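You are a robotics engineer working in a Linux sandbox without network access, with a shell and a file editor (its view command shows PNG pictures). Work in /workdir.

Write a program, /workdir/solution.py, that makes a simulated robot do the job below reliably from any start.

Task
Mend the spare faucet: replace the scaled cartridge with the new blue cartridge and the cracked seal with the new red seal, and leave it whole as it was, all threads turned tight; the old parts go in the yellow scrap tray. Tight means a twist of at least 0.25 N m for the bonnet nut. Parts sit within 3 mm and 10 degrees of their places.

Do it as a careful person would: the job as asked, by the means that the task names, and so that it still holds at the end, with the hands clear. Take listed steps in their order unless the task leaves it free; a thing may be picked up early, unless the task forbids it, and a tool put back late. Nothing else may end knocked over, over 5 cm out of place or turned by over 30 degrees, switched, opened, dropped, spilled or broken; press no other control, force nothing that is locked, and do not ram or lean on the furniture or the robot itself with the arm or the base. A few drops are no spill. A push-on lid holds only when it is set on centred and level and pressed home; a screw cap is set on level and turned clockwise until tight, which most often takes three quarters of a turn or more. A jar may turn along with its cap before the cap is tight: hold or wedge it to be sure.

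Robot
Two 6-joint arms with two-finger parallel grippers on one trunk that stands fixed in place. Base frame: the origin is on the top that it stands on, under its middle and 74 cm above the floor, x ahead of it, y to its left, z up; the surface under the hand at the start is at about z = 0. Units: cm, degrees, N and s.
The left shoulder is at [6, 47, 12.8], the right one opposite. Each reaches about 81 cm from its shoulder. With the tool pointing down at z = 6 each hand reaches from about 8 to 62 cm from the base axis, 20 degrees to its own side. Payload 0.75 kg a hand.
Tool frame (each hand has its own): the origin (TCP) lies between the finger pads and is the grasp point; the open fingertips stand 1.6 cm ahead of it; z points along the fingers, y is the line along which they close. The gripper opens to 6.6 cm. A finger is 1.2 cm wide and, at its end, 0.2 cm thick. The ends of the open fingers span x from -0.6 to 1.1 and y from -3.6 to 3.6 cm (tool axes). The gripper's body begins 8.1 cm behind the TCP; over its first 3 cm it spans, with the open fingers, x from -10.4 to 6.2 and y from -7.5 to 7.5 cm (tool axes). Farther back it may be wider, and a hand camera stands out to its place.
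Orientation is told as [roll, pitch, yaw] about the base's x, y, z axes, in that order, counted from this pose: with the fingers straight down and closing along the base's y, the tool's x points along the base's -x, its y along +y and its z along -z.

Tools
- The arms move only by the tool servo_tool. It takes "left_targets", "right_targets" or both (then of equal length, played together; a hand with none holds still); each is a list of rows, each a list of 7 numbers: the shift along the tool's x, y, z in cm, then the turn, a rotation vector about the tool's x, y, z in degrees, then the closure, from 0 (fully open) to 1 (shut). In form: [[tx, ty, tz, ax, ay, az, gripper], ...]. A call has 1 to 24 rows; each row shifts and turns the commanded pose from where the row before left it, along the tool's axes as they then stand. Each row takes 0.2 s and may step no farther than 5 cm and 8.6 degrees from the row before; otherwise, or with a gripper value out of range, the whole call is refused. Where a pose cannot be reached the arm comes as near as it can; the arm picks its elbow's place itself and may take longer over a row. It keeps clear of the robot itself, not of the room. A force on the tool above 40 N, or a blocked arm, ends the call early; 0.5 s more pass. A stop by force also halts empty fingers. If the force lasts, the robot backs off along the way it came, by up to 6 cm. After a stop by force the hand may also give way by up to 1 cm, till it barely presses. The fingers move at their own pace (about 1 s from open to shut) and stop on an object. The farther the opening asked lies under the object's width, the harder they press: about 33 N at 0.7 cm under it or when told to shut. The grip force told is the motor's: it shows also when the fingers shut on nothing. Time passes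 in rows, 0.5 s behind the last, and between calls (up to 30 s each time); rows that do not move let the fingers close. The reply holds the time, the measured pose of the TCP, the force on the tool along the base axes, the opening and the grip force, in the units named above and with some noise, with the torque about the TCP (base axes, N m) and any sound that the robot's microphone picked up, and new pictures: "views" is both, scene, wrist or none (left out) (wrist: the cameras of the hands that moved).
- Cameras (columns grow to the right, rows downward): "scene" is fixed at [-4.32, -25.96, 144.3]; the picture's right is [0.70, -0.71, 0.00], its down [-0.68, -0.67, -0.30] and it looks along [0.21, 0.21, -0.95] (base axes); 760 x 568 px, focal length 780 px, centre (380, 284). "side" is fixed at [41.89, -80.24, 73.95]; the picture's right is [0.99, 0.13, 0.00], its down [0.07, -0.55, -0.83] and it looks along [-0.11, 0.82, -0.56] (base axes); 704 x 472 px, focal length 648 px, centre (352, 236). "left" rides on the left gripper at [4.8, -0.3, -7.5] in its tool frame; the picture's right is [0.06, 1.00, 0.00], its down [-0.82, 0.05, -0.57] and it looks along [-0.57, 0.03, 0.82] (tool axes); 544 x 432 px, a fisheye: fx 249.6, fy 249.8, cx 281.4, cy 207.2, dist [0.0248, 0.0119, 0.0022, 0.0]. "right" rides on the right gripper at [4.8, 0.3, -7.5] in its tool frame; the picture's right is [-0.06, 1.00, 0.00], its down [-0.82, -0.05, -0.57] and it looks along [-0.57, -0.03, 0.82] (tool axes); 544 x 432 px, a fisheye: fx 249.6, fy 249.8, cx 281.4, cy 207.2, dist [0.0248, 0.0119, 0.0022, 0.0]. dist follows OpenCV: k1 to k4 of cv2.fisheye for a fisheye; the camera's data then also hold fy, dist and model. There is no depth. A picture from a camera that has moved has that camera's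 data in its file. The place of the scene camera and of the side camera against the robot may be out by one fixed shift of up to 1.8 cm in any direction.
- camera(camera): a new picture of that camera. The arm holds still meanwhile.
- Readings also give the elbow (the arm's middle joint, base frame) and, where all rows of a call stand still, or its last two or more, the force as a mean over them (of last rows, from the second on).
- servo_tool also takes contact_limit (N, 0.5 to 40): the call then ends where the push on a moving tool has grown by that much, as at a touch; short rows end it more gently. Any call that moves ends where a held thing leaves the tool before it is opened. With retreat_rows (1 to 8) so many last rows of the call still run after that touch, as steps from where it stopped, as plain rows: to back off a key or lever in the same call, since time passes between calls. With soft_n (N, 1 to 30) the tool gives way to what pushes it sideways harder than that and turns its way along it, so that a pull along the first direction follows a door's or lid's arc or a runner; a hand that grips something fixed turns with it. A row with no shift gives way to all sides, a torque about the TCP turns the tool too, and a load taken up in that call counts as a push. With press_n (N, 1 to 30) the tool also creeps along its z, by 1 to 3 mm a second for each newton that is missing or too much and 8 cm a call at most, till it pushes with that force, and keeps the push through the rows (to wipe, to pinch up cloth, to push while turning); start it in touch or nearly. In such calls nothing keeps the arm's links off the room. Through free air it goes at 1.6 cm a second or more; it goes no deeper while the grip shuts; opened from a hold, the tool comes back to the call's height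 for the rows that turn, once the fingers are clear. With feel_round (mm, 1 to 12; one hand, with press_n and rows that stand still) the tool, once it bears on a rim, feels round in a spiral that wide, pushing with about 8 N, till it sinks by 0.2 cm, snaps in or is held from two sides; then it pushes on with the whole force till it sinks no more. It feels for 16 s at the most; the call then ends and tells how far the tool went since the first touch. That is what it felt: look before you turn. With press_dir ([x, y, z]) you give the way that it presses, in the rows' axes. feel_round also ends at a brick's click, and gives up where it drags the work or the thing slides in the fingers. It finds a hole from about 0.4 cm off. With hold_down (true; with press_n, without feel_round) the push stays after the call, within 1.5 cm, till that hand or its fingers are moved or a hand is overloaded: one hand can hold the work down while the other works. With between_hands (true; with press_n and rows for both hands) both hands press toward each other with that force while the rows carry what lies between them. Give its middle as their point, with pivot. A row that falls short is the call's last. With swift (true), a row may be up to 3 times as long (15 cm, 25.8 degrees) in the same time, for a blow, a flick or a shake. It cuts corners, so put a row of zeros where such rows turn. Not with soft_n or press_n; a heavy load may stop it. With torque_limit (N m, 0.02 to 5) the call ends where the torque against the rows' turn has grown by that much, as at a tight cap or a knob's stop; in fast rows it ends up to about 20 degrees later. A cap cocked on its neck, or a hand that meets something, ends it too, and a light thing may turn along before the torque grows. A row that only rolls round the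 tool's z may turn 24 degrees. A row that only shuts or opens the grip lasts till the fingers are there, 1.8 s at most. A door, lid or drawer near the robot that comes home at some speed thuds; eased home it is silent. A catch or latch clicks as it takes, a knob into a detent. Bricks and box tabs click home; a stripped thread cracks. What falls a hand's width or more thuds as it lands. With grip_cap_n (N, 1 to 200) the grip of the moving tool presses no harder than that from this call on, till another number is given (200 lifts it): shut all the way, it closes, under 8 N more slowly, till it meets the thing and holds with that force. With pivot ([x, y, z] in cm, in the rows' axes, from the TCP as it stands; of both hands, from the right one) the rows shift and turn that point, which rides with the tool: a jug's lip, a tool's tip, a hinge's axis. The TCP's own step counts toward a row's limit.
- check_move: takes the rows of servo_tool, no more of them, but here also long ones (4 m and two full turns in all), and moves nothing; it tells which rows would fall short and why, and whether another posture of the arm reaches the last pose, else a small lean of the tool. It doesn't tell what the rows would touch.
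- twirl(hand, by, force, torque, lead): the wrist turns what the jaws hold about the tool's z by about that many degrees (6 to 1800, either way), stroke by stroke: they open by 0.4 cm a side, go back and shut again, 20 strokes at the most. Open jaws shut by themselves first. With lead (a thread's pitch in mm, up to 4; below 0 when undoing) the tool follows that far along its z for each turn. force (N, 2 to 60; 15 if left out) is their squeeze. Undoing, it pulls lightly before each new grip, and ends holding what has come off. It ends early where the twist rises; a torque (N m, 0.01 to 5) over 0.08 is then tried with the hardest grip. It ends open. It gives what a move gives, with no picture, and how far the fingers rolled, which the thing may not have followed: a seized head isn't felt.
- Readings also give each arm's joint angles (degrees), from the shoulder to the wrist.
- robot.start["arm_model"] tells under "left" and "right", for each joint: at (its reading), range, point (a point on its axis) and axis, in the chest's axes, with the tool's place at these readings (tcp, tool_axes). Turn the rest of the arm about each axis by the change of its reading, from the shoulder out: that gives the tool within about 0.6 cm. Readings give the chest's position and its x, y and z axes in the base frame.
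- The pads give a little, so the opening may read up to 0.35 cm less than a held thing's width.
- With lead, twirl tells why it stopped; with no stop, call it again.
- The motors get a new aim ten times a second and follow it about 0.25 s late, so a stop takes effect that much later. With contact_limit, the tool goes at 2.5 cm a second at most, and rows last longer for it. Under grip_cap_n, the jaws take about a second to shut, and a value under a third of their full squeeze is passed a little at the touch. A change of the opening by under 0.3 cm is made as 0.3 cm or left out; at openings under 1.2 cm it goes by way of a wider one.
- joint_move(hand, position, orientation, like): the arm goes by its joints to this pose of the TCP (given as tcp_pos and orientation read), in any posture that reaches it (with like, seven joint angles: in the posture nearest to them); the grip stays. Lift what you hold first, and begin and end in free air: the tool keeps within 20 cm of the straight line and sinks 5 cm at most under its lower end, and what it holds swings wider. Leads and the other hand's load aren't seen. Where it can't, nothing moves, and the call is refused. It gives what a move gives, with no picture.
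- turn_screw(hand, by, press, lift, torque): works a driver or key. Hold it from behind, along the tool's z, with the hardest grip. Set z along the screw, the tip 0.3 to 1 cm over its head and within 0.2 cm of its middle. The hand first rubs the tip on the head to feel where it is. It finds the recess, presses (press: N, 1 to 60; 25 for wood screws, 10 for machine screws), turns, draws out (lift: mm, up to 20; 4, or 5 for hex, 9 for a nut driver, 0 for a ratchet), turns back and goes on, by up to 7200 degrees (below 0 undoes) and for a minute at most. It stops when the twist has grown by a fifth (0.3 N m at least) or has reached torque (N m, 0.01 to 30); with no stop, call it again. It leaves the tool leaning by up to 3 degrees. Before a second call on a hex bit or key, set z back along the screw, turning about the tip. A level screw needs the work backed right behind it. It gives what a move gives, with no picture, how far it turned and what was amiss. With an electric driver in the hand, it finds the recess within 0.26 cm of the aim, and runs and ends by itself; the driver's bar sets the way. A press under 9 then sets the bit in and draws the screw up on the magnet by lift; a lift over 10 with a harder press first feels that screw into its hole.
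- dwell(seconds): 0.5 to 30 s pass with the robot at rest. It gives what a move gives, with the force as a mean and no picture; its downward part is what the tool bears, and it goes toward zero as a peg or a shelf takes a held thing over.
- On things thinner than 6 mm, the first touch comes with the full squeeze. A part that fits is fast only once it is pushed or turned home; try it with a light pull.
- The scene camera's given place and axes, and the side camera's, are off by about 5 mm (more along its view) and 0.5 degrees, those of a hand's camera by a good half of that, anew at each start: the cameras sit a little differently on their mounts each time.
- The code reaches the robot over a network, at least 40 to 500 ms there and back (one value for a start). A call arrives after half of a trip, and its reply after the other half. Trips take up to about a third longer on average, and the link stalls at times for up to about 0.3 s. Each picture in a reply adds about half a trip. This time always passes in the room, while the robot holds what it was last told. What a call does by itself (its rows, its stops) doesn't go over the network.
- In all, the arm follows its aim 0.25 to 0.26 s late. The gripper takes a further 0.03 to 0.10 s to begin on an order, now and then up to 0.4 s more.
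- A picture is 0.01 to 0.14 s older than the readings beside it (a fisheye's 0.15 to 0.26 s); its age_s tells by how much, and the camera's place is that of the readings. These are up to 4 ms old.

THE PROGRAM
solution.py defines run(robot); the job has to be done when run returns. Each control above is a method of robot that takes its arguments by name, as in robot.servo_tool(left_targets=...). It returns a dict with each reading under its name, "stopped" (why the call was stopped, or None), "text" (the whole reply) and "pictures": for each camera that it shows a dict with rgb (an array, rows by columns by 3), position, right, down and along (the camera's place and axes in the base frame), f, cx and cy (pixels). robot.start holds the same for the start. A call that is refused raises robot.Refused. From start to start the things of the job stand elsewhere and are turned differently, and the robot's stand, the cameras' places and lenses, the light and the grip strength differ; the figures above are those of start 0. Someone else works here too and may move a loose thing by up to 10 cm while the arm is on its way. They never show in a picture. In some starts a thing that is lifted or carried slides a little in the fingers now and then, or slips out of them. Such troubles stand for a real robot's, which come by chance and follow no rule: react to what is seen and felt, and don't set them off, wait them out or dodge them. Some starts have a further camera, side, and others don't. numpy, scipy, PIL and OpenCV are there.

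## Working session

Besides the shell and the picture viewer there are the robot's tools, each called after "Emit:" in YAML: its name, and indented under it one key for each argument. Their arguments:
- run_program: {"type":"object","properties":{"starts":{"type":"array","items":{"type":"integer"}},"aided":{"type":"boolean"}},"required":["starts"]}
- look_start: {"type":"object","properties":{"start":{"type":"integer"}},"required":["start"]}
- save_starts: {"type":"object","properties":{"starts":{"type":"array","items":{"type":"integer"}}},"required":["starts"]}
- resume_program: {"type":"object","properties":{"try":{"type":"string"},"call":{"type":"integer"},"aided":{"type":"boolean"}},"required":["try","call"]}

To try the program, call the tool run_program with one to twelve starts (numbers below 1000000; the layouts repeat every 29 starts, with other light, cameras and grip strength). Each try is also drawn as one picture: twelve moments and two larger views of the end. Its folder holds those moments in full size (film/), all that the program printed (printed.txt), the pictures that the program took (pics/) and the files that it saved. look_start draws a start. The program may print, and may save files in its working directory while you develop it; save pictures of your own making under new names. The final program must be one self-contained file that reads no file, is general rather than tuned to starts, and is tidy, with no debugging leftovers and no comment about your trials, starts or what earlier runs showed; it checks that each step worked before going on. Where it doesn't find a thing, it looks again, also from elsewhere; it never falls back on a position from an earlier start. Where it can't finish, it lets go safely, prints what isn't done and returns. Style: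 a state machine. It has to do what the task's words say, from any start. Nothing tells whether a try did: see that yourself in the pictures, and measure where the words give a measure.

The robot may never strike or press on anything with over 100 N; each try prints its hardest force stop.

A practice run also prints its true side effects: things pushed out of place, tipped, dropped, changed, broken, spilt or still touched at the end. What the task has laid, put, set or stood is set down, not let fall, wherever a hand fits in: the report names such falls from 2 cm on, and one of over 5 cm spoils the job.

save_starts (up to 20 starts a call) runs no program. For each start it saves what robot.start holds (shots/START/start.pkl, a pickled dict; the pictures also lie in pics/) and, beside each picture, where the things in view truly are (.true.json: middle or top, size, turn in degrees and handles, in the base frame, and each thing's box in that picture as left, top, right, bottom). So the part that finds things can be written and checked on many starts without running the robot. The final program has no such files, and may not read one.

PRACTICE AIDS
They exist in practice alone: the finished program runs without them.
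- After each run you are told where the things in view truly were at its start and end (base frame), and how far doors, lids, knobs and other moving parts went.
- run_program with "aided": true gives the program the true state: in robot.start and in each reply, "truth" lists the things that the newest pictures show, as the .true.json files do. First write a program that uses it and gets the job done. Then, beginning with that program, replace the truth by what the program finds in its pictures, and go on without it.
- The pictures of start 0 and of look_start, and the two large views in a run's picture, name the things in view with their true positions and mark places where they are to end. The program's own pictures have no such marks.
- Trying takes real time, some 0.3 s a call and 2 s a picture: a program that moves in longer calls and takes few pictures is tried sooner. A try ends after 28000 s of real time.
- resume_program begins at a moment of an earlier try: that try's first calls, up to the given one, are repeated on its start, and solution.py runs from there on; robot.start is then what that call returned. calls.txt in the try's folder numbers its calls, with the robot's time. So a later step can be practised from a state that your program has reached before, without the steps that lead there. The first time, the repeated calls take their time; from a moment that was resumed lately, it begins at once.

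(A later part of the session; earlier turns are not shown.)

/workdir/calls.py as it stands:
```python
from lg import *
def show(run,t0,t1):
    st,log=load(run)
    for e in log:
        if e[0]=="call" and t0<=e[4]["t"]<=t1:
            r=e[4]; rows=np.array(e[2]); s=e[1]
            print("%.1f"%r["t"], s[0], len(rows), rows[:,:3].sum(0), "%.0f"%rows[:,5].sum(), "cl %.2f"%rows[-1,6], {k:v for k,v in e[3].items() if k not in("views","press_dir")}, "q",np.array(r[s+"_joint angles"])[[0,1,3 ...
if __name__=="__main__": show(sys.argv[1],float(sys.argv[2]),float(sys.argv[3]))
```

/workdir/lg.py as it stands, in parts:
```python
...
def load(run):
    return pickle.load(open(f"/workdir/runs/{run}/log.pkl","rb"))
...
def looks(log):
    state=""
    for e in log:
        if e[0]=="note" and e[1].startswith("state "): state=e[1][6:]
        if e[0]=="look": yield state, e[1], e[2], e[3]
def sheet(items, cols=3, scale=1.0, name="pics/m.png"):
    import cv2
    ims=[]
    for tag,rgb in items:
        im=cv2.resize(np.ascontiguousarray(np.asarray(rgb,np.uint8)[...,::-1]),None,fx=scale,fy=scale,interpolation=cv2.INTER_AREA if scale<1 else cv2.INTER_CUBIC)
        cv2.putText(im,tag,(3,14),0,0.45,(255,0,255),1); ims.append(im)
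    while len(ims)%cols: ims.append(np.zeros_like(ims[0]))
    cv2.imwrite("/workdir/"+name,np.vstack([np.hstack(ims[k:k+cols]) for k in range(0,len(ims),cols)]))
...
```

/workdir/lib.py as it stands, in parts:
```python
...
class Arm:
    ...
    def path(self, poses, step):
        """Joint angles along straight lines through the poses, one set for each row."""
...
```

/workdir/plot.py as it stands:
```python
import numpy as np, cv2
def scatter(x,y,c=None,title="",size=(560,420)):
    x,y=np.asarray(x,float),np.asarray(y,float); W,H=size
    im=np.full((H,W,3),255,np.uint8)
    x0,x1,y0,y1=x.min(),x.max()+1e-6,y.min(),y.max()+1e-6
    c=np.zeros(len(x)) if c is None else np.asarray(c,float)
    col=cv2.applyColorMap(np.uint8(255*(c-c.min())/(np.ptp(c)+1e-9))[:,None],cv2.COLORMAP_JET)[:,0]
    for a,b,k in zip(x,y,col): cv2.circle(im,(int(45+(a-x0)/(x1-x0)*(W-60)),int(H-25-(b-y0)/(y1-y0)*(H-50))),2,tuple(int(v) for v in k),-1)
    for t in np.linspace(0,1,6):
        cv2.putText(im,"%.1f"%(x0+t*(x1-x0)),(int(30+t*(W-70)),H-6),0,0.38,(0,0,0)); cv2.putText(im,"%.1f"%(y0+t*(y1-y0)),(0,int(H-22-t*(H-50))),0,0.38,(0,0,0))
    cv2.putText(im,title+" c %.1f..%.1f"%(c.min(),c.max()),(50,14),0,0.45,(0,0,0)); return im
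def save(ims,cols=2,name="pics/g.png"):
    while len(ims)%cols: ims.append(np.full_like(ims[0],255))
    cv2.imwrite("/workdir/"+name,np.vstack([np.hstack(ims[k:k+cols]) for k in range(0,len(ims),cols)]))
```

```bash
cd /workdir; for s in 0 16; do echo "=== start $s"; awk '/^###### fit_seal/{on=1} /^###### fit_seal 3/{on=0} on' runs/010_start$s/dbg.txt | grep -E "^==|TROUBLE|######|TEXT|held|gauge|centre|SLAB|lug|sink|faucet 0|chose" | head -52 | cut -c1-170; done
```

```text
=== start 0
###### fit_seal 1 t 319.5 #176
== find new seal t 319.5 #176 r [-1.29 -2.16 17.94] h63 l34 w 4.38 F [8.5, 16.8, 2.4] 0.01
  chose 0 of 45 room 7.6 twist 0
  chose 3 of 24 room 2.8 twist 13
== seized new seal t 334.0 #185 r [ -4.32 -24.39   3.23] h43 l35 w 2.98 F [5.3, 6.3, -0.3] 0.1
  held new seal 0.68 [ -4.07 -23.95   4.7 ] tilt 0.4 slid [-0.13 -0.01 -0.02] T [ -4.1 -23.8   4.6] 179/0
  held new seal 0.57 [-1.93 -3.56 16.55] tilt 0.8 slid [-0.01 -0.    0.03] T [-1.9 -3.4 16.4] -161/0
  faucet 0.47 [ 0.02 -0.06] 0.0 shift [0.04 0.03 0.07] T [0. 0.] 0
  held new seal 0.65 [-0.13  0.06 16.1 ] tilt 0.4 slid [-0.01 -0.    0.02] T [-0.1  0.3 16. ] -161/1
  faucet 0.51 [ 0.02 -0.05] -0.1 shift [ 0.03 -0.07  0.04] T [0. 0.] 0
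  centre 16.65 [-0.17  0.15 16.08]
  held new seal 0.65 [ 0.37 -0.05 17.02] tilt 0.7 slid [-0.01 -0.01  0.02] T [ 0.4  0.1 17. ] -162/1
  faucet 0.53 [ 0.03 -0.05] -0.0 shift [ 0.01 -0.05  0.01] T [0. 0.] 0
  centre 16.65 [ 0.33  0.02 17.02]
  held new seal 0.64 [-0.11  0.03 16.74] tilt 0.3 slid [-0.01 -0.    0.02] T [-0.1  0.1 16.7] -162/0
  faucet 0.50 [ 0.01 -0.04] -0.1 shift [ 0.   -0.03  0.  ] T [0. 0.] 0
  centre 16.65 [-0.12  0.08 16.73]
  held new seal 0.63 [ 0.09 -0.12 13.2 ] tilt 0.3 slid [-0.    0.02 -0.01] T [ 0.1  0.  13.2] -161/1
  faucet 0.42 [ 0.02 -0.04] -0.3 shift [0.02 0.01 0.03] T [0. 0.] 0
  centre 13.85 [ 0.05 -0.09 13.18]
  held new seal 0.67 [ 0.09 -0.08 13.66] tilt 0.5 slid [-0.01 -0.01  0.02] T [ 0.1  0.  13.6] -162/1
  faucet 0.44 [ 0.04 -0.04] -0.3 shift [ 0.01 -0.02  0.  ] T [0. 0.] 0
  centre 13.85 [ 0.05 -0.03 13.66]
== nodded new seal t 355.5 #200 r [-0.08 -0.28 14.27] h62 l33 w 3.01 F [-7.9, -15.8, 4.0] -0.03
  sink [-0.16 -0.28 -0.82]
== sunk new seal t 358.4 #202 r [-0.1  -0.33 14.21] h63 l35 w 2.98 F [-5.6, -9.5, -5.0] -0.01
  held new seal 0.31 [ 0.09  0.02 11.98] tilt 9.1 slid [0.61 0.   0.51] T [ 0.1  0.1 12.1] -159/26
  faucet 0.32 [ 0.04 -0.04] -0.3 shift [ 0.02 -0.01  0.02] T [0. 0.] 0
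  SLAB search [-0.16 -3.16  0.  ] -26.104812063900816 0.22412096
TROUBLE fit_seal the faucet is not seen where it was
###### fit_seal 2 t 358.4 #203
  held new seal 0.75 [-1.73 -3.27 17.58] tilt 16.1 slid [-0.71  0.   -0.56] T [-1.8 -3.5 17. ] -160/18
  faucet 0.30 [ 0.02 -0.03] -0.3 shift [0.02 0.05 0.06] T [0. 0.] 0
  held new seal 0.57 [-0.17 -0.22 16.64] tilt 12.8 slid [-0.07  0.   -0.08] T [-0.3 -0.5 15.9] -160/17
  faucet 0.16 [ 0.02 -0.03] -0.3 shift [-0.01  0.04  0.02] T [0. 0.] 0
  SLAB search [11.88 10.96  0.  ] -27.93980146402248 0.35351193
TROUBLE fit_seal the faucet is not seen where it was
###### fit_seal 4 t 365.9 #206
  held new seal 0.74 [ 9.57  7.44 16.73] tilt 0.9 slid [ 0.02 -0.01 -0.01] T [ 9.4  7.3 16.6] -165/1
  faucet 0.07 [11.88 10.96] -27.9 shift [ 0.14 -0.09  0.03] T [0. 0.] 0
  SLAB search [19.49 21.84  0.  ] -34.421268962379266 0.16363028
TROUBLE fit_seal the faucet is not seen where it was
###### fit_seal 5 t 368.4 #207
  held new seal 0.73 [ 9.75  7.56 16.38] tilt 0.3 slid [ 0.01 -0.   -0.01] T [ 9.6  7.4 16.2] -165/0
  faucet 0.07 [11.88 10.96] -27.9 shift [ 0.13 -0.06  0.05] T [0. 0.] 0
  SLAB search [19.34 21.84  0.  ] -33.701105907006294 0.17181106
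TROUBLE fit_seal the faucet is not seen where it was
###### fit_seal 6 t 371.6 #208
   TEXT #209 ["right hand out of reach, approached as far as the arm can: row 4 (row 4: the arm can't take that pose from this posture; short by 0.7 cm and 0.0 degrees)"]
  held new seal 0.69 [ 9.9   7.55 19.09] tilt 0.2 slid [ 0.01 -0.   -0.01] T [ 9.8  7.4 18.9] -166/0
  faucet 0.05 [11.88 10.96] -27.9 shift [-0.05  0.04  0.04] T [0. 0.] 0
  SLAB search [21.86 24.91  0.  ] -42.34306257148201 0.12931898
=== start 16
###### fit_seal 1 t 292.1 #180
== find new seal t 292.1 #180 r [-0.68 -1.3  19.06] h63 l19 w 4.39 F [1.1, 2.1, -6.0] -0.07
  chose 0 of 45 room 7.5 twist 0
  chose 3 of 24 room 3.1 twist 6
== seized new seal t 304.4 #189 r [ -3.96 -24.14   3.29] h45 l20 w 2.99 F [-2.1, -3.4, 1.6] -0.07
  held new seal 0.49 [ -3.91 -24.04   4.92] tilt 0.6 slid [ 0.04 -0.01  0.08] T [ -3.9 -23.9   4.9] -180/1
  held new seal 0.58 [-1.58 -3.62 16.94] tilt 0.2 slid [ 0.01 -0.    0.03] T [-1.6 -3.4 16.9] -170/0
  faucet 0.55 [ 0.04 -0.05] -0.0 shift [ 0.   -0.1   0.11] T [0.  0.1] 0
  held new seal 0.59 [ 0.01 -0.03 16.56] tilt 0.5 slid [-0.01 -0.01  0.03] T [ 0.   0.1 16.5] -177/0
  faucet 0.39 [ 0.05 -0.03] -0.0 shift [ 0.04 -0.01  0.08] T [0.  0.1] 0
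  centre 16.65 [-0.06  0.   16.52]
  held new seal 0.58 [-0.16 -0.02 13.66] tilt 0.5 slid [ 0. -0. -0.] T [-0.2  0.1 13.6] -177/0
  faucet 0.43 [ 0.03 -0.06] 0.0 shift [0.03 0.05 0.03] T [0.  0.1] 0
  centre 13.85 [-0.21  0.02 13.65]
  held new seal 0.61 [ 0.04 -0.02 13.95] tilt 0.6 slid [ 0.  0. -0.] T [ 0.1  0.1 13.9] -177/0
  faucet 0.42 [ 0.04 -0.07] 0.0 shift [0.03 0.03 0.01] T [0.  0.1] 0
  centre 13.85 [-0.02  0.03 13.94]
== nodded new seal t 318.1 #197 r [ 0.19  0.07 14.99] h63 l19 w 2.92 F [-2.2, -4.0, 10.1] 0.05
  sink [-0.13 -0.16 -0.87]
== sunk new seal t 320.6 #199 r [ 0.14  0.04 14.96] h63 l21 w 2.92 F [1.3, 3.0, 4.1] 0.07
  held new seal 0.56 [ 0.15  0.07 13.39] tilt 4.0 slid [ 0.03  0.   -0.07] T [ 0.2  0.3 13.2] -177/4
  faucet 0.44 [ 0.03 -0.09] -0.0 shift [0.01 0.07 0.04] T [0.  0.1] 0
== pressed {'force': 8} t 323.0 #201 r [ 0.13  0.12 14.74] h63 l22 w 2.92 F [0.8, 2.2, 9.4] 0.08
  held new seal 0.54 [ 0.15  0.13 13.17] tilt 15.3 slid [ 0.03 -0.   -0.05] T [ 0.2  0.3 12.6] -175/15
  faucet 0.39 [ 0.04 -0.1 ] 0.1 shift [0.01 0.07 0.06] T [0.  0.1] 0
   TEXT #203 ['the right tool went since the first touch: [0.09, 0.2, -0.47]', 'stopped in row 7 (right hand): it sank and bears again, or is held from two sides; the com
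== pressed {'force': 12, 'feel_round': 4} t 336.0 #203 r [ 0.19  0.32 14.23] h62 l22 w 2.9 F [-1.5, -4.5, -0.7] -0.02
  held new seal 0.43 [ 0.2   0.28 12.85] tilt 28.4 slid [ 0.01  0.01 -0.16] T [ 0.2  0.3 12. ] -173/29
  faucet 0.38 [ 0.05 -0.06] 0.1 shift [0.02 0.05 0.09] T [0.  0.1] 0
TROUBLE fit_seal the new seal does not go onto the faucet
###### fit_seal 2 t 336.0 #204
  held new seal 0.62 [-1.88 -3.59 17.09] tilt 0.8 slid [ 0.01 -0.    0.02] T [-2.  -3.8 17. ] -176/1
  faucet 0.43 [ 0.05 -0.06] 0.1 shift [-0.06  0.11  0.08] T [0.  0.1] 0
  held new seal 0.37 [ 0.01  0.11 17.56] tilt 3.8 slid [-0.54  0.   -0.35] T [-0.1 -0.1 16.2] -174/28
  faucet 0.20 [ 0.05 -0.06] 0.1 shift [-0.05  0.04 -0.06] T [0.  0.1] 0
  SLAB search [4.18 9.58 0.  ] -14.126743441747308 0.30789974
TROUBLE fit_seal the faucet is not seen where it was
###### fit_seal 4 t 342.8 #207
  held new seal 0.42 [ 2.46  6.01 16.9 ] tilt 2.1 slid [-0.11  0.   -0.05] T [ 2.3  5.8 15.5] -174/24
  faucet 0.12 [4.18 9.58] -14.1 shift [-0.19  0.04 -0.04] T [0.  0.1] 0
  SLAB search [ 4.9  10.93  0.  ] -9.445683581822948 0.24494566
TROUBLE fit_seal the faucet is not seen where it was
###### fit_seal 5 t 344.7 #208
  held new seal 0.08 [ 2.45  5.84 16.62] tilt 0.4 slid [0.11 0.   0.07] T [ 2.2  5.6 15.4] -174/22
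  faucet 0.11 [4.18 9.58] -14.1 shift [-0.06 -0.15 -0.23] T [0.  0.1] 0
  SLAB search [12.17  7.81  0.  ] -45.04649885868783 0.21471909
TROUBLE fit_seal the faucet is not seen where it was
###### fit_seal 6 t 346.6 #209
  held new seal 0.10 [ 2.57  5.96 16.54] tilt 1.0 slid [0.13 0.   0.08] T [ 2.3  5.7 15.3] -174/23
  faucet 0.11 [4.18 9.58] -14.1 shift [-0.21 -0.03 -0.16] T [0.  0.1] 0
  SLAB search [13.64 12.25  0.  ] -28.6082109401041 0.2208878
TROUBLE fit_seal the faucet is not seen where it was
```

```bash
cd /workdir; python3 - <<'E'
from lg import *
items=[]
for run,ns in (("010_start0",(199,203,204,205)),("010_start16",(196,200,204,206))):
    st,log=load(run)
    for state,side,pic,info in looks(log):
        if info["n"] in ns and state=="fit_seal": items.append(("%s #%d"%(run,info["n"]),np.asarray(pic["rgb"])[90:400,120:440]))
print(len(items)); sheet(items,4,1.2)
E
python3 calls.py 010_start0 350 362;python3 calls.py 010_start16 314 340
```

```text
8
350.5 r 5 [ 2.42 -0.7   3.26] -0 cl 1.00 {} q [62.4 34.3 61.6  2.9 49.2 -1.2] [-0.18 -0.63 14.62] w 2.98 [0.0, 2.9, 3.9] 0.0 
351.9 r 1 [-0.46  0.34 -0.54] 0 cl 1.00 {} q [62.5 34.6 60.6  2.7 50.5 -1. ] [-0.2  -0.63 14.93] w 2.98 [-6.0, -13.8, -4.1] 0.0 
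352.9 r 1 [-0.27  0.12 -0.27] 1 cl 1.00 {} q [62.5 34.7 59.9  2.8 51.3 -0.3] [-0.19 -0.58 15.13] w 2.98 [-6.8, -13.3, -2.2] 0.0 
355.5 r 5 [ 1.09 -0.1   1.71] 0 cl 1.00 {'contact_limit': 22} q [62.6 36.3 58.4  2.7 52.   0.2] [-0.08 -0.28 14.27] w 3.01 [-7.9, -15.8, 4.0] -0.03 
357.4 r 3 [-0.16 -0.   -0.71] -0 cl 1.00 {'contact_limit': 22} q [62.6 34.8 62.1  2.8 47.5 -0.4] [-0.08 -0.29 14.19] w 2.98 [6.7, 10.3, 7.4] -0.02 
358.4 r 1 [-0.69  0.01 -0.42] 0 cl 1.00 {} q [62.6 34.7 62.1  2.7 47.6 -0.4] [-0.1  -0.33 14.21] w 2.98 [-5.6, -9.5, -5.0] -0.01 
361.1 r 6 [ 0.53 -0.16 -6.98] 0 cl 1.00 {} q [62.6 19.8 81.5  3.  34.4 -0.7] [-2.1  -4.04 18.83] w 2.98 [5.9, 12.9, 2.1] 0.07 
314.0 r 5 [ 1.29 -0.32  2.9 ] 1 cl 1.00 {} q [63.2 19.9 79.5  3.  59.  -0.2] [-0.17 -0.07 15.32] w 2.92 [0.0, 1.6, 3.8] 0.0 
315.2 r 1 [-0.33 -0.16 -0.39] -1 cl 1.00 {} q [63.1 20.  79.3  2.7 59.4 -0.2] [-0.11 -0.14 15.38] w 2.92 [-4.7, -9.8, -2.6] 0.0 
316.0 r 1 [-0.12 -0.07 -0.09] -0 cl 1.00 {} q [63.1 20.2 78.6  2.7 60.  -0.3] [ 0.03 -0.07 15.63] w 2.92 [-5.7, -10.3, -2.7] -0.06 
318.1 r 5 [ 0.5  -0.06  1.51] 0 cl 1.00 {'contact_limit': 22} q [63.  21.  78.4  2.5 59.7 -0.3] [ 0.19  0.07 14.99] w 2.92 [-2.2, -4.0, 10.1] 0.05 
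319.8 r 3 [-0.1   0.11 -0.98] 1 cl 1.00 {'contact_limit': 22} q [63.  19.8 80.7  2.8 56.7 -0.5] [ 0.14  0.05 14.96] w 2.92 [5.4, 8.2, 6.9] 0.03 
320.6 r 1 [-0.35  0.02 -0.26] -0 cl 1.00 {} q [63.  19.6 81.   2.8 56.3 -0.2] [ 0.14  0.04 14.96] w 2.92 [1.3, 3.0, 4.1] 0.07 
323.0 r 7 [0. 0. 0.] 0 cl 1.00 {'press_n': 8} q [63.  19.4 82.   2.9 54.8 -0.1] [ 0.13  0.12 14.74] w 2.92 [0.8, 2.2, 9.4] 0.08 
336.0 r 7 [0. 0. 0.] 0 cl 1.00 {'press_n': 12, 'feel_round': 4} q [63.2 19.7 82.7  2.1 53.2  0.9] [ 0.19  0.32 14.23] w 2.9 [-1.5, -4.5, -0.7] -0.02 stopped in row 7 (right hand): it sank and bears again, or is held fro
338.7 r 8 [ 2.2  -0.48 -7.67] -0 cl 1.00 {} q [ 63.4  -2.3 116.3   0.6  13.3   1.8] [-2.1  -4.2  18.36] w 2.9 [4.5, 8.9, -0.1] 0.01 
```

View /workdir/pics/m.png

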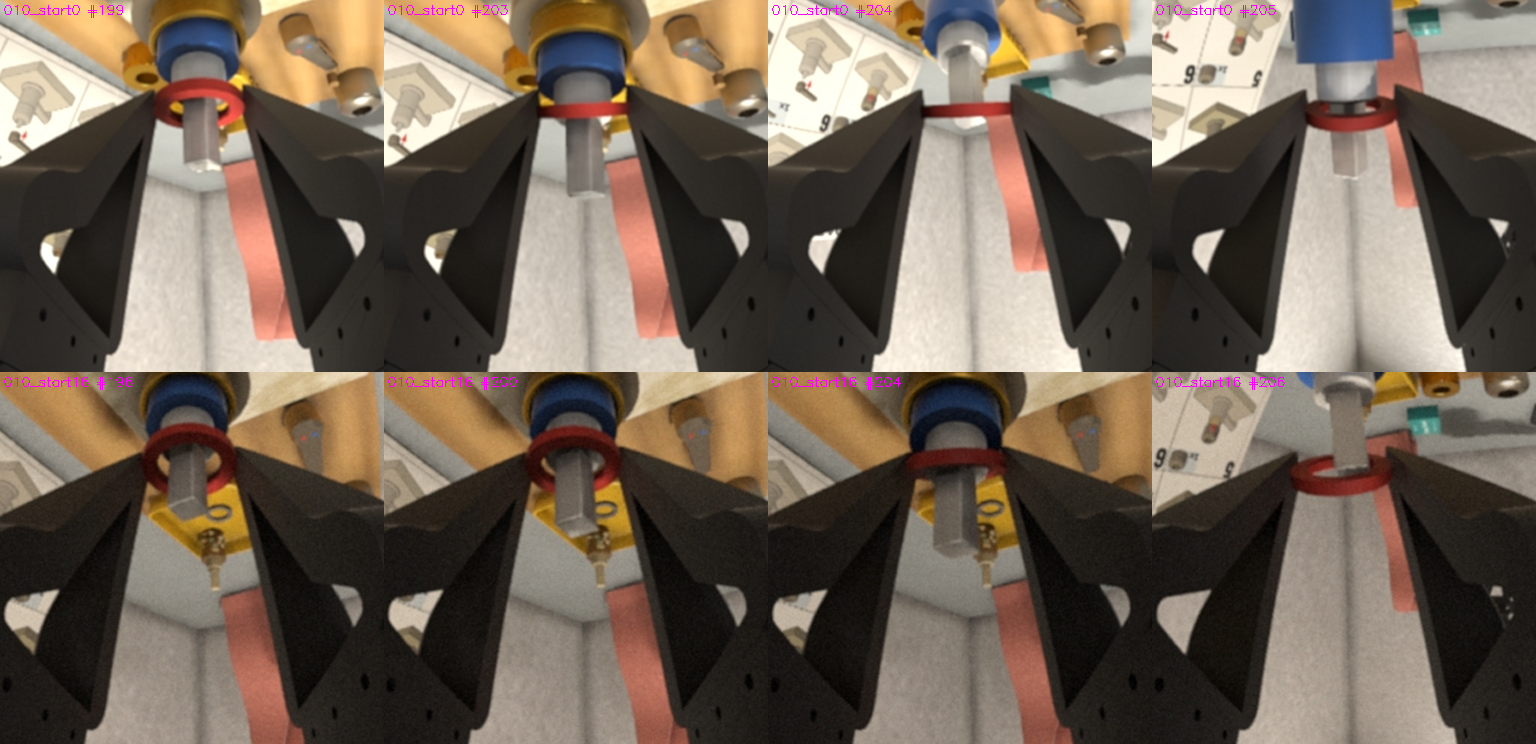

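```bash
cd /workdir; for s in 2 4 8 9 11 13 15 21 28; do echo "=== start $s"; awk '/^###### fit_seal/{on=1} /^###### nut_on/{on=0} on' runs/010_start$s/dbg.txt | grep -E "^==|TROUBLE|TEXT|held|gauge|centre" | awk '/centre 13.85/{c=$0} /== nodded/{on=1; print c} on' | grep -v "== sunk" | cut -c1-130; done
```

```text
=== start 2
  centre 13.85 [-0.01 -0.03 13.72]
== nodded new seal t 321.0 #224 r [ 0.05 -0.22 14.43] h55 l18 w 2.97 F [-4.6, -7.5, -0.6] -0.03
  held new seal 0.75 [ 0.13 -0.08 12.5 ] tilt 1.0 slid [0. 0. 0.] T [ 0.1  0.1 12.4] -78/2
  gauge new seal 0.65 [-0.01 -0.03 12.54] tilt 0.1 T [ 0.1  0.1 12.3] -78/0
== tamped new seal 12 t 338.4 #238 r [ 0.55  0.78 14.34] h56 l0 w 2.28 F [0.8, 1.4, 15.3] -0.05
== unloaded t 339.8 #239 r [ 0.51  0.77 14.99] h56 l1 w 2.28 F [-9.8, -14.0, -4.4] -0.01
  gauge new seal 0.64 [ 0.01  0.02 12.4 ] tilt 0.1 T [ 0.1  0.1 12.3] -78/0
=== start 4
  centre 13.85 [ 0.01  0.03 13.91]
== nodded new seal t 359.5 #212 r [ 0.08 -0.13 14.77] h60 l26 w 2.95 F [-4.0, -9.2, 3.0] 0.04
  held new seal 0.27 [ 0.1  -0.16 12.34] tilt 3.6 slid [0.49 0.01 0.54] T [ 0.2  0.2 12.3] -172/29
== pressed {'force': 8} t 364.6 #216 r [ 0.21  0.11 14.63] h61 l29 w 2.9 F [2.2, 1.9, 11.7] -0.01
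  held new seal 0.32 [ 0.22  0.09 12.2 ] tilt 6.6 slid [0.65 0.03 0.59] T [ 0.3  0.4 12.2] -175/28
  gauge new seal 0.38 [ 0.04  0.01 12.52] tilt 0.2 T [ 0.   0.  12.1] -175/24
=== start 8
  centre 13.85 [-0.07  0.03 13.83]
== nodded new seal t 373.3 #264 r [ 0.39  0.43 14.92] h62 l25 w 2.98 F [-5.1, -8.1, 0.9] -0.02
  held new seal 0.32 [ 0.37  0.58 12.41] tilt 1.7 slid [ 0.16 -0.    0.04] T [ 0.3  0.7 12.2] -158/19
  gauge new seal 0.60 [-0.02 -0.07 12.38] tilt 0.2 T [ 0.3  0.6 12.3] -158/0
=== start 9
  centre 13.85 [ 0.01 -0.05 13.91]
== nodded new seal t 394.6 #216 r [ 0.19  0.1  15.1 ] h63 l10 w 2.92 F [-4.1, -7.9, 6.6] 0.02
  held new seal 0.59 [ 0.14 -0.   13.37] tilt 4.2 slid [ 0.01 -0.01 -0.01] T [ 0.3  0.2 13.3] -176/5
== pressed {'force': 8} t 400.6 #220 r [ 0.23  0.26 14.63] h63 l13 w 2.92 F [2.8, 6.2, 11.8] 0.0
  held new seal 0.33 [ 0.23  0.23 12.68] tilt 9.7 slid [-0.   0.   0.2] T [ 0.3  0.3 12.5] -175/20
  gauge new seal 0.30 [ 0.04 -0.03 13.3 ] tilt 0.1 T [ 0.1  0.1 12.1] -175/27
== tamped new seal 12 t 415.8 #229 r [ 0.31  0.79 15.07] h63 l0 w 2.3 F [4.4, 8.0, 21.2] 0.01
== unloaded t 417.6 #230 r [ 0.3   0.76 15.26] h63 l2 w 2.3 F [-8.2, -18.3, -5.6] 0.0
  gauge new seal 0.38 [ 0.01 -0.02 12.25] tilt 0.1 T [ 0.1  0.1 12.2] -176/22
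=== start 11
  centre 13.85 [-0.04 -0.03 13.88]
== nodded new seal t 302.3 #174 r [ 0.02 -0.15 14.22] h64 l18 w 2.91 F [-1.0, -2.5, 5.0] -0.05
  held new seal 0.68 [ 0.16  0.04 12.74] tilt 0.2 slid [0.01 0.   0.01] T [ 0.1  0.2 12.7] -173/0
  gauge new seal 0.67 [-0.01 -0.06 12.41] tilt 0.2 T [ 0.1  0.1 12.3] -175/0
=== start 13
  centre 13.85 [-0.02  0.03 13.66]
== nodded new seal t 320.9 #183 r [-0.07 -0.11 14.16] h55 l18 w 2.92 F [-2.1, -3.9, 0.8] -0.03
  held new seal 0.64 [-0.02 -0.05 12.36] tilt 0.6 slid [ 0.  0. -0.] T [ 0.   0.  12.3] -151/0
  gauge new seal 0.59 [-0.01  0.01 12.29] tilt 0.1 T [ 0.   0.  12.3] -152/0
=== start 15
  centre 13.85 [-0.02 -0.07 13.89]
== nodded new seal t 292.2 #183 r [-0.14 -0.22 14.22] h63 l33 w 2.9 F [-3.6, -6.3, 3.0] -0.02
  held new seal 0.43 [ 0.   -0.15 12.68] tilt 7.8 slid [ 0.19 -0.02 -0.19] T [ 0.1  0.1 12.4] -179/10
  gauge new seal 0.68 [-0.   -0.02 12.22] tilt 0.2 T [ 0.  -0.1 12.3] -178/0
=== start 21
  centre 13.85 [ 0.02 -0.02 13.73]
== nodded new seal t 278.4 #187 r [ 0.   -0.28 14.13] h55 l21 w 2.91 F [-3.7, -2.9, 2.8] -0.01
  held new seal 0.68 [ 0.21 -0.12 12.58] tilt 1.1 slid [ 0.02  0.01 -0.02] T [ 0.2 -0.1 12.6] -156/1
  gauge new seal 0.64 [-0.01 -0.06 12.43] tilt 0.1 T [ 0.1 -0.1 12.3] -162/0
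=== start 28
  centre 13.85 [-0.03  0.04 13.98]
== nodded new seal t 275.3 #182 r [ 0.08  0.39 14.98] h63 l20 w 3.0 F [-3.7, -7.7, 3.9] 0.02
  held new seal 0.61 [ 0.03  0.27 13.37] tilt 10.9 slid [ 0.03  0.   -0.02] T [ 0.1  0.3 13. ] -158/11
== pressed {'force': 8} t 279.7 #186 r [ 0.18  0.49 14.55] h63 l22 w 3.0 F [3.0, 4.9, 9.3] 0.03
  held new seal 0.34 [ 0.14  0.38 13.04] tilt 23.8 slid [-0.01  0.   -0.02] T [ 0.1  0.4 12.3] -156/25
   TEXT #188 ['the right tool went since the first touch: [0.13, 0.26, -0.96]', 'stopped in row 7 (right hand): it sank and bears 
== pressed {'force': 12, 'feel_round': 4} t 283.7 #188 r [ 0.3   0.72 13.59] h63 l24 w 2.77 F [2.4, 3.9, 3.2] 0.04
  held new seal 0.00 [ 0.31  0.66 12.02] tilt 22.1 slid [0. 0. 0.] T [ 0.   0.2 12. ] -157/27
  gauge new seal 0.35 [-0.01 -0.03 12.12] tilt 0.2 T [ 0.1  0.1 12.1] -158/27
```

```bash
cd /workdir; for s in 8; do echo "=== start $s"; awk '/^###### dome_on/{on=1} /^###### dome_on 4/{on=0} on' runs/010_start$s/dbg.txt | grep -E "^==|TROUBLE|######|TEXT|held|gauge|centre|SLAB|sink|faucet 0" | head -42 | cut -c1-170; done
```

```text
=== start 8
###### dome_on 1 t 515.4 #337
== seized dome t 524.8 #344 l [-7.6  25.3   4.42] h-52 l20 w 5.15 F [2.7, -6.7, -0.5] 0.0
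  held dome 0.68 [-7.74 25.48  3.98] tilt 0.4 slid [ 0.04  0.02 -0.04] T [-7.7 25.2  3.9] 9/0
  held dome 0.67 [-1.28  4.52 16.32] tilt 0.6 slid [-0.01 -0.01 -0.  ] T [-1.3  4.4 16.2] -2/1
  faucet 0.50 [0.32 0.68] 2.7 shift [-0.01 -0.04  0.  ] T [0.3  0.58] 3
  held dome 0.27 [ 0.21  1.03 17.34] tilt 7.1 slid [ 0.28  0.02 -0.9 ] T [ 0.3  0.7 15.3] -15/59
  faucet 0.71 [0.3  0.68] 2.8 shift [ 0.01 -0.02 -0.  ] T [0.3  0.58] 3
  centre 16.65 [ 0.13 -0.17 16.59]
  held dome 0.24 [-0.06  1.29 17.14] tilt 6.3 slid [ 0.21  0.02 -0.9 ] T [ 0.  1. 15.] -16/60
  faucet 0.71 [0.3  0.68] 2.8 shift [-0.   -0.01  0.  ] T [0.3  0.58] 3
  centre 16.65 [-0.15  0.15 16.36]
  held dome 0.22 [ 0.12  1.05 17.25] tilt 5.3 slid [ 0.09  0.03 -0.78] T [ 0.2  0.9 15.3] -16/59
  faucet 0.69 [0.29 0.67] 2.9 shift [-0.01 -0.01 -0.01] T [0.3  0.58] 3
  centre 16.65 [-0.04  0.06 16.55]
  held dome 0.20 [ 1.58 -0.82 14.77] tilt 10.1 slid [-1.45 -0.    0.19] T [ 0.9  0.4 14.7] -72/97
  faucet 0.67 [0.3  0.66] 2.8 shift [-0.    0.02  0.01] T [0.3  0.58] 3
  centre 13.45 [ 0.63 -0.26 14.39]
  held dome 0.06 [ 0.42  1.12 13.09] tilt 1.2 slid [0.04 0.02 0.02] T [ 0.6  0.6 15. ] -65/92
  faucet 0.67 [0.31 0.66] 2.9 shift [-0.01 -0.01 -0.  ] T [0.3  0.58] 3
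  centre 13.45 [ 0.14  0.42 13.12]
  held dome 0.04 [-0.21  0.53 13.02] tilt 0.7 slid [0.02 0.02 0.03] T [ 0.3  0.2 15. ] -65/91
  faucet 0.63 [0.29 0.75] 2.8 shift [-0.02 -0.01 -0.01] T [0.3  0.58] 3
  centre 13.45 [-0.52 -0.2  13.07]
  held dome 0.07 [ 0.54  1.1  13.29] tilt 1.0 slid [0.03 0.04 0.02] T [ 0.7  0.6 15.2] -66/92
  faucet 0.68 [0.28 0.68] 2.8 shift [-0.02 -0.02 -0.02] T [0.3  0.58] 3
== nodded dome t 546.8 #367 l [ 0.63  0.61 16.45] h-63 l19 w 4.5 F [-2.0, 3.1, 7.2] 0.03
  sink [-0.29 -0.09 -0.89]
== sunk dome t 549.2 #369 l [ 0.61  0.62 16.44] h-63 l21 w 4.5 F [2.3, -2.4, -0.9] 0.01
  held dome 0.10 [ 0.61  0.62 13.12] tilt 1.4 slid [-0.13  0.01 -0.03] T [ 0.7  0.4 14.9] -69/94
  faucet 0.64 [0.28 0.68] 2.9 shift [-0.02 -0.   -0.  ] T [0.3  0.58] 3
== pressed {'force': 8} t 551.3 #371 l [ 0.75  0.26 16.3 ] h-63 l22 w 4.5 F [6.3, -9.5, 11.0] 0.05
  held dome 0.09 [ 0.76  0.29 12.95] tilt 2.2 slid [ 0.02 -0.   -0.03] T [ 0.8  0.1 14.7] -76/99
  faucet 0.65 [0.28 0.66] 2.9 shift [-0.02  0.    0.  ] T [0.3  0.58] 3
   TEXT #373 ['the left tool went since the first touch: [0.31, -0.24, -1.43]', 'stopped in row 7 (left hand): it sank and bears again, or is held from two sides; the com
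== pressed {'force': 12, 'feel_round': 4} t 557.1 #373 l [ 1.09  0.06 14.93] h-62 l24 w 4.25 F [1.0, -2.2, 3.3] -0.02
  held dome 0.08 [ 1.08  0.08 11.23] tilt 4.6 slid [ 0.22 -0.    0.19] T [ 1.3 -0.5 14.2] -92/117
  faucet 0.61 [0.28 0.65] 2.9 shift [-0.03  0.02 -0.03] T [0.3  0.58] 3
TROUBLE dome_on the dome does not go onto the faucet
###### dome_on 2 t 557.1 #374
  held dome 0.12 [-1.62  4.25 16.7 ] tilt 0.1 slid [ 0.16 -0.01  0.15] T [-1.2  3.2 19.5] -97/121
  faucet 0.56 [0.29 0.65] 2.7 shift [-0.02 -0.03 -0.01] T [0.3  0.58] 3
  held dome 0.08 [-0.13  0.88 16.38] tilt 0.6 slid [ 0.2  -0.01  0.13] T [ 0.5 -0.2 19.2] -98/122
```

```bash
cd /workdir; cat > /tmp/a2.py <<'E'
import pickle, numpy as np, sys
sys.path.insert(0,"/workdir")
from plot import *
np.set_printoptions(precision=2, suppress=True, linewidth=220)
T=pickle.load(open("/tmp/tr010.pkl","rb"))
for run,tr in T.items():
  for s in ("left","right"):
    out=[]
    for j in range(5):
        up=[];dn=[]
        dirty=False
        for m in tr:
            if m["s"]!=s: continue
            if m["odd"]: dirty = "press_n" in m["opt"] and not m["r"]["stopped"] or dirty and not m["r"]["stopped"]; continue
            if dirty or "contact_limit" in m["opt"]: continue
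            c=np.degrees(m["c"][:,j]); q0,q1=np.degrees(m["q0"][j]),np.degrees(m["q1"][j])
            # monotone tail
            d=np.diff(c); d=d[np.abs(d)>1e-3]
            if len(d)==0: continue
            k=len(d)-1
            while k>0 and d[k-1]*d[-1]>0: k-=1
            tail=d[k:].sum()
            if abs(tail)>(3.5 if j==1 else 2) :
                (up if tail>0 else dn).append(c[-1]-q1)
        out.append("j%d %5.2f±%.2f %5.2f±%.2f"%(j,np.median(dn) if dn else np.nan,np.std(dn) if dn else 0,np.median(up) if up else np.nan,np.std(up) if up else 0))
    print(run[4:].ljust(8),s[0]," | ".join(out))
E
python3 /tmp/a2.py
```

```text
start0   l j0  0.16±0.32  0.14±0.22 | j1 -0.89±0.40  0.34±0.34 | j2 -0.62±0.21  0.44±0.33 | j3 -0.52±0.36 -0.05±0.49 | j4 -0.39±0.42  0.29±0.29
start0   r j0 -0.15±0.05  0.12±0.16 | j1 -1.13±0.24 -0.12±0.15 | j2 -0.56±0.32  0.42±0.27 | j3  0.42±0.11  0.62±0.17 | j4 -0.49±0.27  0.04±0.25
start11  l j0 -0.12±0.25 -0.12±0.16 | j1 -0.94±0.41  0.12±0.42 | j2 -0.51±0.26  0.22±0.39 | j3 -0.08±0.33  0.29±0.32 | j4 -0.21±0.38  0.23±0.25
start11  r j0  0.13±0.22 -0.02±0.10 | j1 -1.28±0.51  0.00±0.24 | j2  0.23±0.38  0.96±0.45 | j3 -0.44±0.25  0.19±0.24 | j4 -0.57±0.28 -0.22±0.15
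start13  l j0  0.37±0.57 -0.07±0.16 | j1 -0.38±0.70  0.63±0.22 | j2 -1.06±0.31  0.12±0.38 | j3 -0.88±0.17 -0.22±0.13 | j4 -0.14±0.23  0.13±0.17
start13  r j0 -0.28±0.24  0.00±0.28 | j1 -0.82±0.34  0.39±0.38 | j2 -0.16±0.42  0.40±0.29 | j3 -0.56±0.67 -0.09±0.62 | j4 -0.35±0.51 -0.11±0.49
start15  l j0  0.09±0.14  0.05±0.16 | j1 -0.83±0.49  0.39±0.29 | j2 -0.43±0.37  0.39±0.35 | j3 -0.22±0.27  0.23±0.25 | j4 -0.39±0.29  0.13±0.29
start15  r j0  0.01±0.17  0.04±0.13 | j1 -1.54±0.07 -0.39±0.18 | j2 -0.30±0.28  0.49±0.28 | j3  0.46±0.01  0.70±0.16 | j4 -0.46±0.20  0.02±0.29
start16  l j0  0.19±0.42  0.06±0.27 | j1 -0.69±0.72  0.37±0.68 | j2 -0.10±0.69  0.47±0.51 | j3 -0.50±0.55  0.10±0.21 | j4 -0.49±0.51 -0.12±0.65
start16  r j0  0.69±0.56  0.38±0.04 | j1 -0.32±0.28  0.54±0.26 | j2 -0.11±0.37  0.21±0.32 | j3 -0.06±0.18  0.15±0.87 | j4 -0.05±0.29 -0.02±0.36
start18  l j0  0.20±0.41  0.13±0.23 | j1 -0.79±0.72  0.54±0.39 | j2 -0.65±0.67  0.37±0.67 | j3 -0.15±0.29 -0.13±0.30 | j4 -0.43±0.45  0.17±0.36
start18  r j0  1.06±0.00   nan±0.00 | j1 -0.50±0.00   nan±0.00 | j2   nan±0.00  0.24±0.00 | j3   nan±0.00   nan±0.00 | j4 -0.02±0.00   nan±0.00
start2   l j0  0.39±0.43  0.06±0.12 | j1 -0.72±0.46  0.64±0.26 | j2 -0.31±0.41  0.30±0.36 | j3 -0.40±0.23 -0.09±0.34 | j4 -0.28±0.40  0.42±0.30
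start2   r j0  0.08±0.72  0.37±0.16 | j1 -0.70±0.46  0.27±0.38 | j2 -0.49±0.31  0.36±0.44 | j3 -0.81±0.28 -0.42±0.35 | j4 -0.11±0.34  0.09±0.27
start21  l j0 -0.42±0.36 -0.14±0.27 | j1 -1.30±0.52 -0.28±0.21 | j2 -0.73±0.26  0.22±0.18 | j3  0.42±0.13  1.16±0.25 | j4 -0.45±0.11  0.10±0.24
start21  r j0  0.02±0.32 -0.02±0.07 | j1 -0.79±0.36  0.50±0.17 | j2 -0.74±0.16  0.31±0.26 | j3 -0.16±0.67 -0.23±0.24 | j4 -0.17±0.24  0.16±0.20
start28  l j0  0.20±0.48  0.13±0.30 | j1 -0.55±0.35  0.60±0.19 | j2 -0.58±0.28  0.14±0.29 | j3 -0.62±0.29 -0.33±0.37 | j4 -0.08±0.36  0.27±0.27
start28  r j0  0.34±0.34  0.23±0.11 | j1 -0.43±0.00  0.46±0.10 | j2 -0.39±0.31  0.68±0.38 | j3 -0.57±0.08  0.22±0.29 | j4 -0.10±0.24 -0.05±0.22
start4   l j0 -0.00±0.18  0.10±0.16 | j1 -0.72±0.48  0.49±0.30 | j2 -0.50±0.41  0.26±0.51 | j3 -0.18±0.28  0.47±0.32 | j4 -0.17±0.40  0.21±0.38
start4   r j0  0.33±0.40  0.36±0.04 | j1 -0.80±0.50  0.28±0.16 | j2 -0.48±0.19  0.58±0.31 | j3  0.14±0.22  0.29±0.30 | j4 -0.31±0.24  0.32±0.17
start8   l j0  0.14±0.40  0.15±0.31 | j1 -0.66±0.47  0.49±0.26 | j2 -0.68±0.32  0.31±0.27 | j3 -0.27±0.21 -0.18±0.34 | j4 -0.18±0.28  0.22±0.23
start8   r j0 -0.12±0.50  0.16±0.19 | j1 -0.56±0.44  0.45±0.25 | j2 -0.29±0.24  0.27±0.37 | j3 -0.48±0.24 -0.29±0.32 | j4 -0.15±0.31  0.23±0.15
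start9   l j0 -0.18±0.19  0.02±0.21 | j1 -0.70±0.39  0.45±0.34 | j2 -0.41±0.45  0.32±0.35 | j3 -0.06±0.46  0.15±0.48 | j4 -0.27±0.44  0.12±0.34
start9   r j0  0.13±0.13  0.30±0.13 | j1 -0.88±0.43  0.47±0.22 | j2 -0.42±0.30  0.43±0.11 | j3 -0.57±0.30  0.11±0.42 | j4 -0.16±0.15  0.32±0.20
```

```bash
cd /workdir; for s in 2 4 9 11 13 15 21 28 16 8 0; do echo "=== start $s: $(grep '^######' runs/010_start$s/dbg.txt | tail -1)"; grep -E "TROUBLE|passed its limit|out of reach|blocked" runs/010_start$s/dbg.txt | grep -v "cracked seal\|not seen where" | head -6 | cut -c1-150; grep -c "== pressed" runs/010_start$s/dbg.txt; grep "== tamped" runs/010_start$s/dbg.txt | awk '{printf "%s %s; ", $3,$4}'; echo; done; for s in 4 9 28; do echo "== $s";  awk '/^###### nut_on/{on=1} /^###### tighten/{on=0} on' runs/010_start$s/dbg.txt | grep -E "^==|held" | tail -n 6 | cut -c1-130; done
```

```text
=== start 2: ###### check 1 t 581.0 #396
   TEXT #310 ['stopped in row 16 (right hand): the force on the tool passed its limit at 40 N (the readings are from after the stop); the commanded po
TROUBLE tighten_nut the hand does not roll freely round the nut
0
new seal; dome 28; lever 28; 
=== start 4: ###### check 1 t 641.0 #356
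   TEXT #291 ['stopped in row 2 (left hand): the force on the tool passed its limit at 54 N (the readings are from after the stop); the commanded pose
TROUBLE tighten_nut the left hand was held up
1
dome 28; lever 28; 
=== start 9: ###### check 1 t 705.3 #377
2
new seal; dome 28; lever 28; 
=== start 11: ###### check 1 t 566.4 #317
1
dome 28; lever 28; 
=== start 13: ###### check 1 t 550.0 #305
TROUBLE lever_off the lever slipped from the hand
TROUBLE dome_on the dome is not where it was
0
dome 28; lever 28; 
=== start 15: ###### check 1 t 509.9 #313
0
dome 28; lever 28; 
=== start 21: ###### check 1 t 485.9 #320
TROUBLE nut_off the bonnet nut slipped from the hand
0
dome 28; lever 28; 
=== start 28: ###### check 1 t 507.0 #328
   TEXT #251 ["left hand out of reach, approached as far as the arm can: row 1 (row 1: the arm can't take that pose from this posture; short by 0.0 cm
2
dome 28; lever 28; 
=== start 16: ###### fit_seal 7 t 348.5 #210
TROUBLE dome_off the dome slipped from the hand
TROUBLE fit_seal the new seal does not go onto the faucet
4

=== start 8: ###### dome_on 7 t 634.7 #439
TROUBLE dome_on the dome does not go onto the faucet
   TEXT #416 ['stopped in row 1 (left hand): the force on the tool passed its limit at 40 N (the readings are from after the stop); the commanded pose
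TROUBLE dome_on the left hand was held up
   TEXT #420 ['stopped in row 1 (left hand): the force on the tool passed its limit at 40 N (the readings are from after the stop); the commanded pose
TROUBLE dome_on the left hand was held up
TROUBLE dome_on the left hand was held up
4
dome 28; dome 28; 
=== start 0: ###### fit_seal 7 t 373.8 #209
   TEXT #209 ["right hand out of reach, approached as far as the arm can: row 4 (row 4: the arm can't take that pose from this posture; short by 0.7 c
   TEXT #210 ["right hand out of reach, approached as far as the arm can: row 3 (row 3: the arm can't take that pose from this posture; short by 0.5 c
   TEXT #219 ["right hand out of reach, approached as far as the arm can: row 5 (row 5: the arm can't take that pose from this posture; short by 2.5 c
0

== 4
  held bonnet nut 0.75 [ 0.05 -0.06 13.32] tilt 0.2 slid [ 0.01 -0.   -0.01] T [ 0.1  0.  13.3] 5/0
  held bonnet nut 0.71 [ 0.11 -0.01 11.74] tilt 0.2 slid [ 0.   -0.01  0.  ] T [ 0.2  0.  11.7] 5/0
  held bonnet nut 0.74 [-0.04 -0.04 11.7 ] tilt 0.3 slid [-0. -0.  0.] T [ 0.   0.  11.7] 5/0
== nodded bonnet nut t 400.5 #236 l [ 0.   -0.1  13.36] h-55 l19 w 4.3 F [-6.6, 9.8, 2.5] -0.05
== sunk bonnet nut t 402.6 #238 l [-0.02 -0.07 13.35] h-55 l21 w 4.3 F [3.6, -5.2, 1.0] 0.0
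  held bonnet nut 0.74 [-0.04 -0.01 10.93] tilt 0.3 slid [ 0.03  0.   -0.03] T [ 0.   0.  10.9] 5/0
== 9
  held bonnet nut 0.65 [ 0.14 -0.09 13.51] tilt 0.6 slid [ 0.02  0.   -0.  ] T [ 0.1 -0.1 13.4] 174/1
  held bonnet nut 0.61 [ 0.15  0.06 12.12] tilt 0.6 slid [-0. -0. -0.] T [ 0.2  0.1 12. ] 174/1
  held bonnet nut 0.60 [ 0.01 -0.01 11.84] tilt 0.4 slid [ 0.  0. -0.] T [ 0.   0.  11.8] 174/1
== nodded bonnet nut t 461.6 #258 l [ 0.08 -0.16 13.32] h-62 l20 w 4.29 F [-7.0, 11.9, 5.3] 0.02
== sunk bonnet nut t 464.2 #260 l [ 0.07 -0.14 13.32] h-62 l21 w 4.29 F [2.0, -4.3, 0.6] 0.08
  held bonnet nut 0.70 [-0.    0.05 10.96] tilt 0.3 slid [ 0.06 -0.01 -0.04] T [ 0.   0.  10.9] 175/0
== 28
  held bonnet nut 0.71 [-0.08  0.13 11.67] tilt 0.3 slid [ 0. -0.  0.] T [-0.1  0.  11.6] 165/0
  held bonnet nut 0.70 [ 0.11  0.14 11.86] tilt 0.3 slid [-0.  0.  0.] T [ 0.1  0.1 11.8] 165/0
  held bonnet nut 0.69 [ 0.08  0.12 11.87] tilt 0.3 slid [-0.  0. -0.] T [ 0.   0.  11.8] 166/0
== nodded bonnet nut t 315.6 #212 l [ 0.1  -0.02 12.98] h-62 l19 w 4.4 F [-5.5, 12.4, 5.8] 0.02
== sunk bonnet nut t 317.4 #214 l [ 0.09  0.01 12.97] h-62 l20 w 4.4 F [1.6, -5.3, 5.2] 0.04
  held bonnet nut 0.70 [ 0.02  0.14 10.92] tilt 0.0 slid [ 0.12 -0.01 -0.07] T [ 0.   0.  10.9] 167/0
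```

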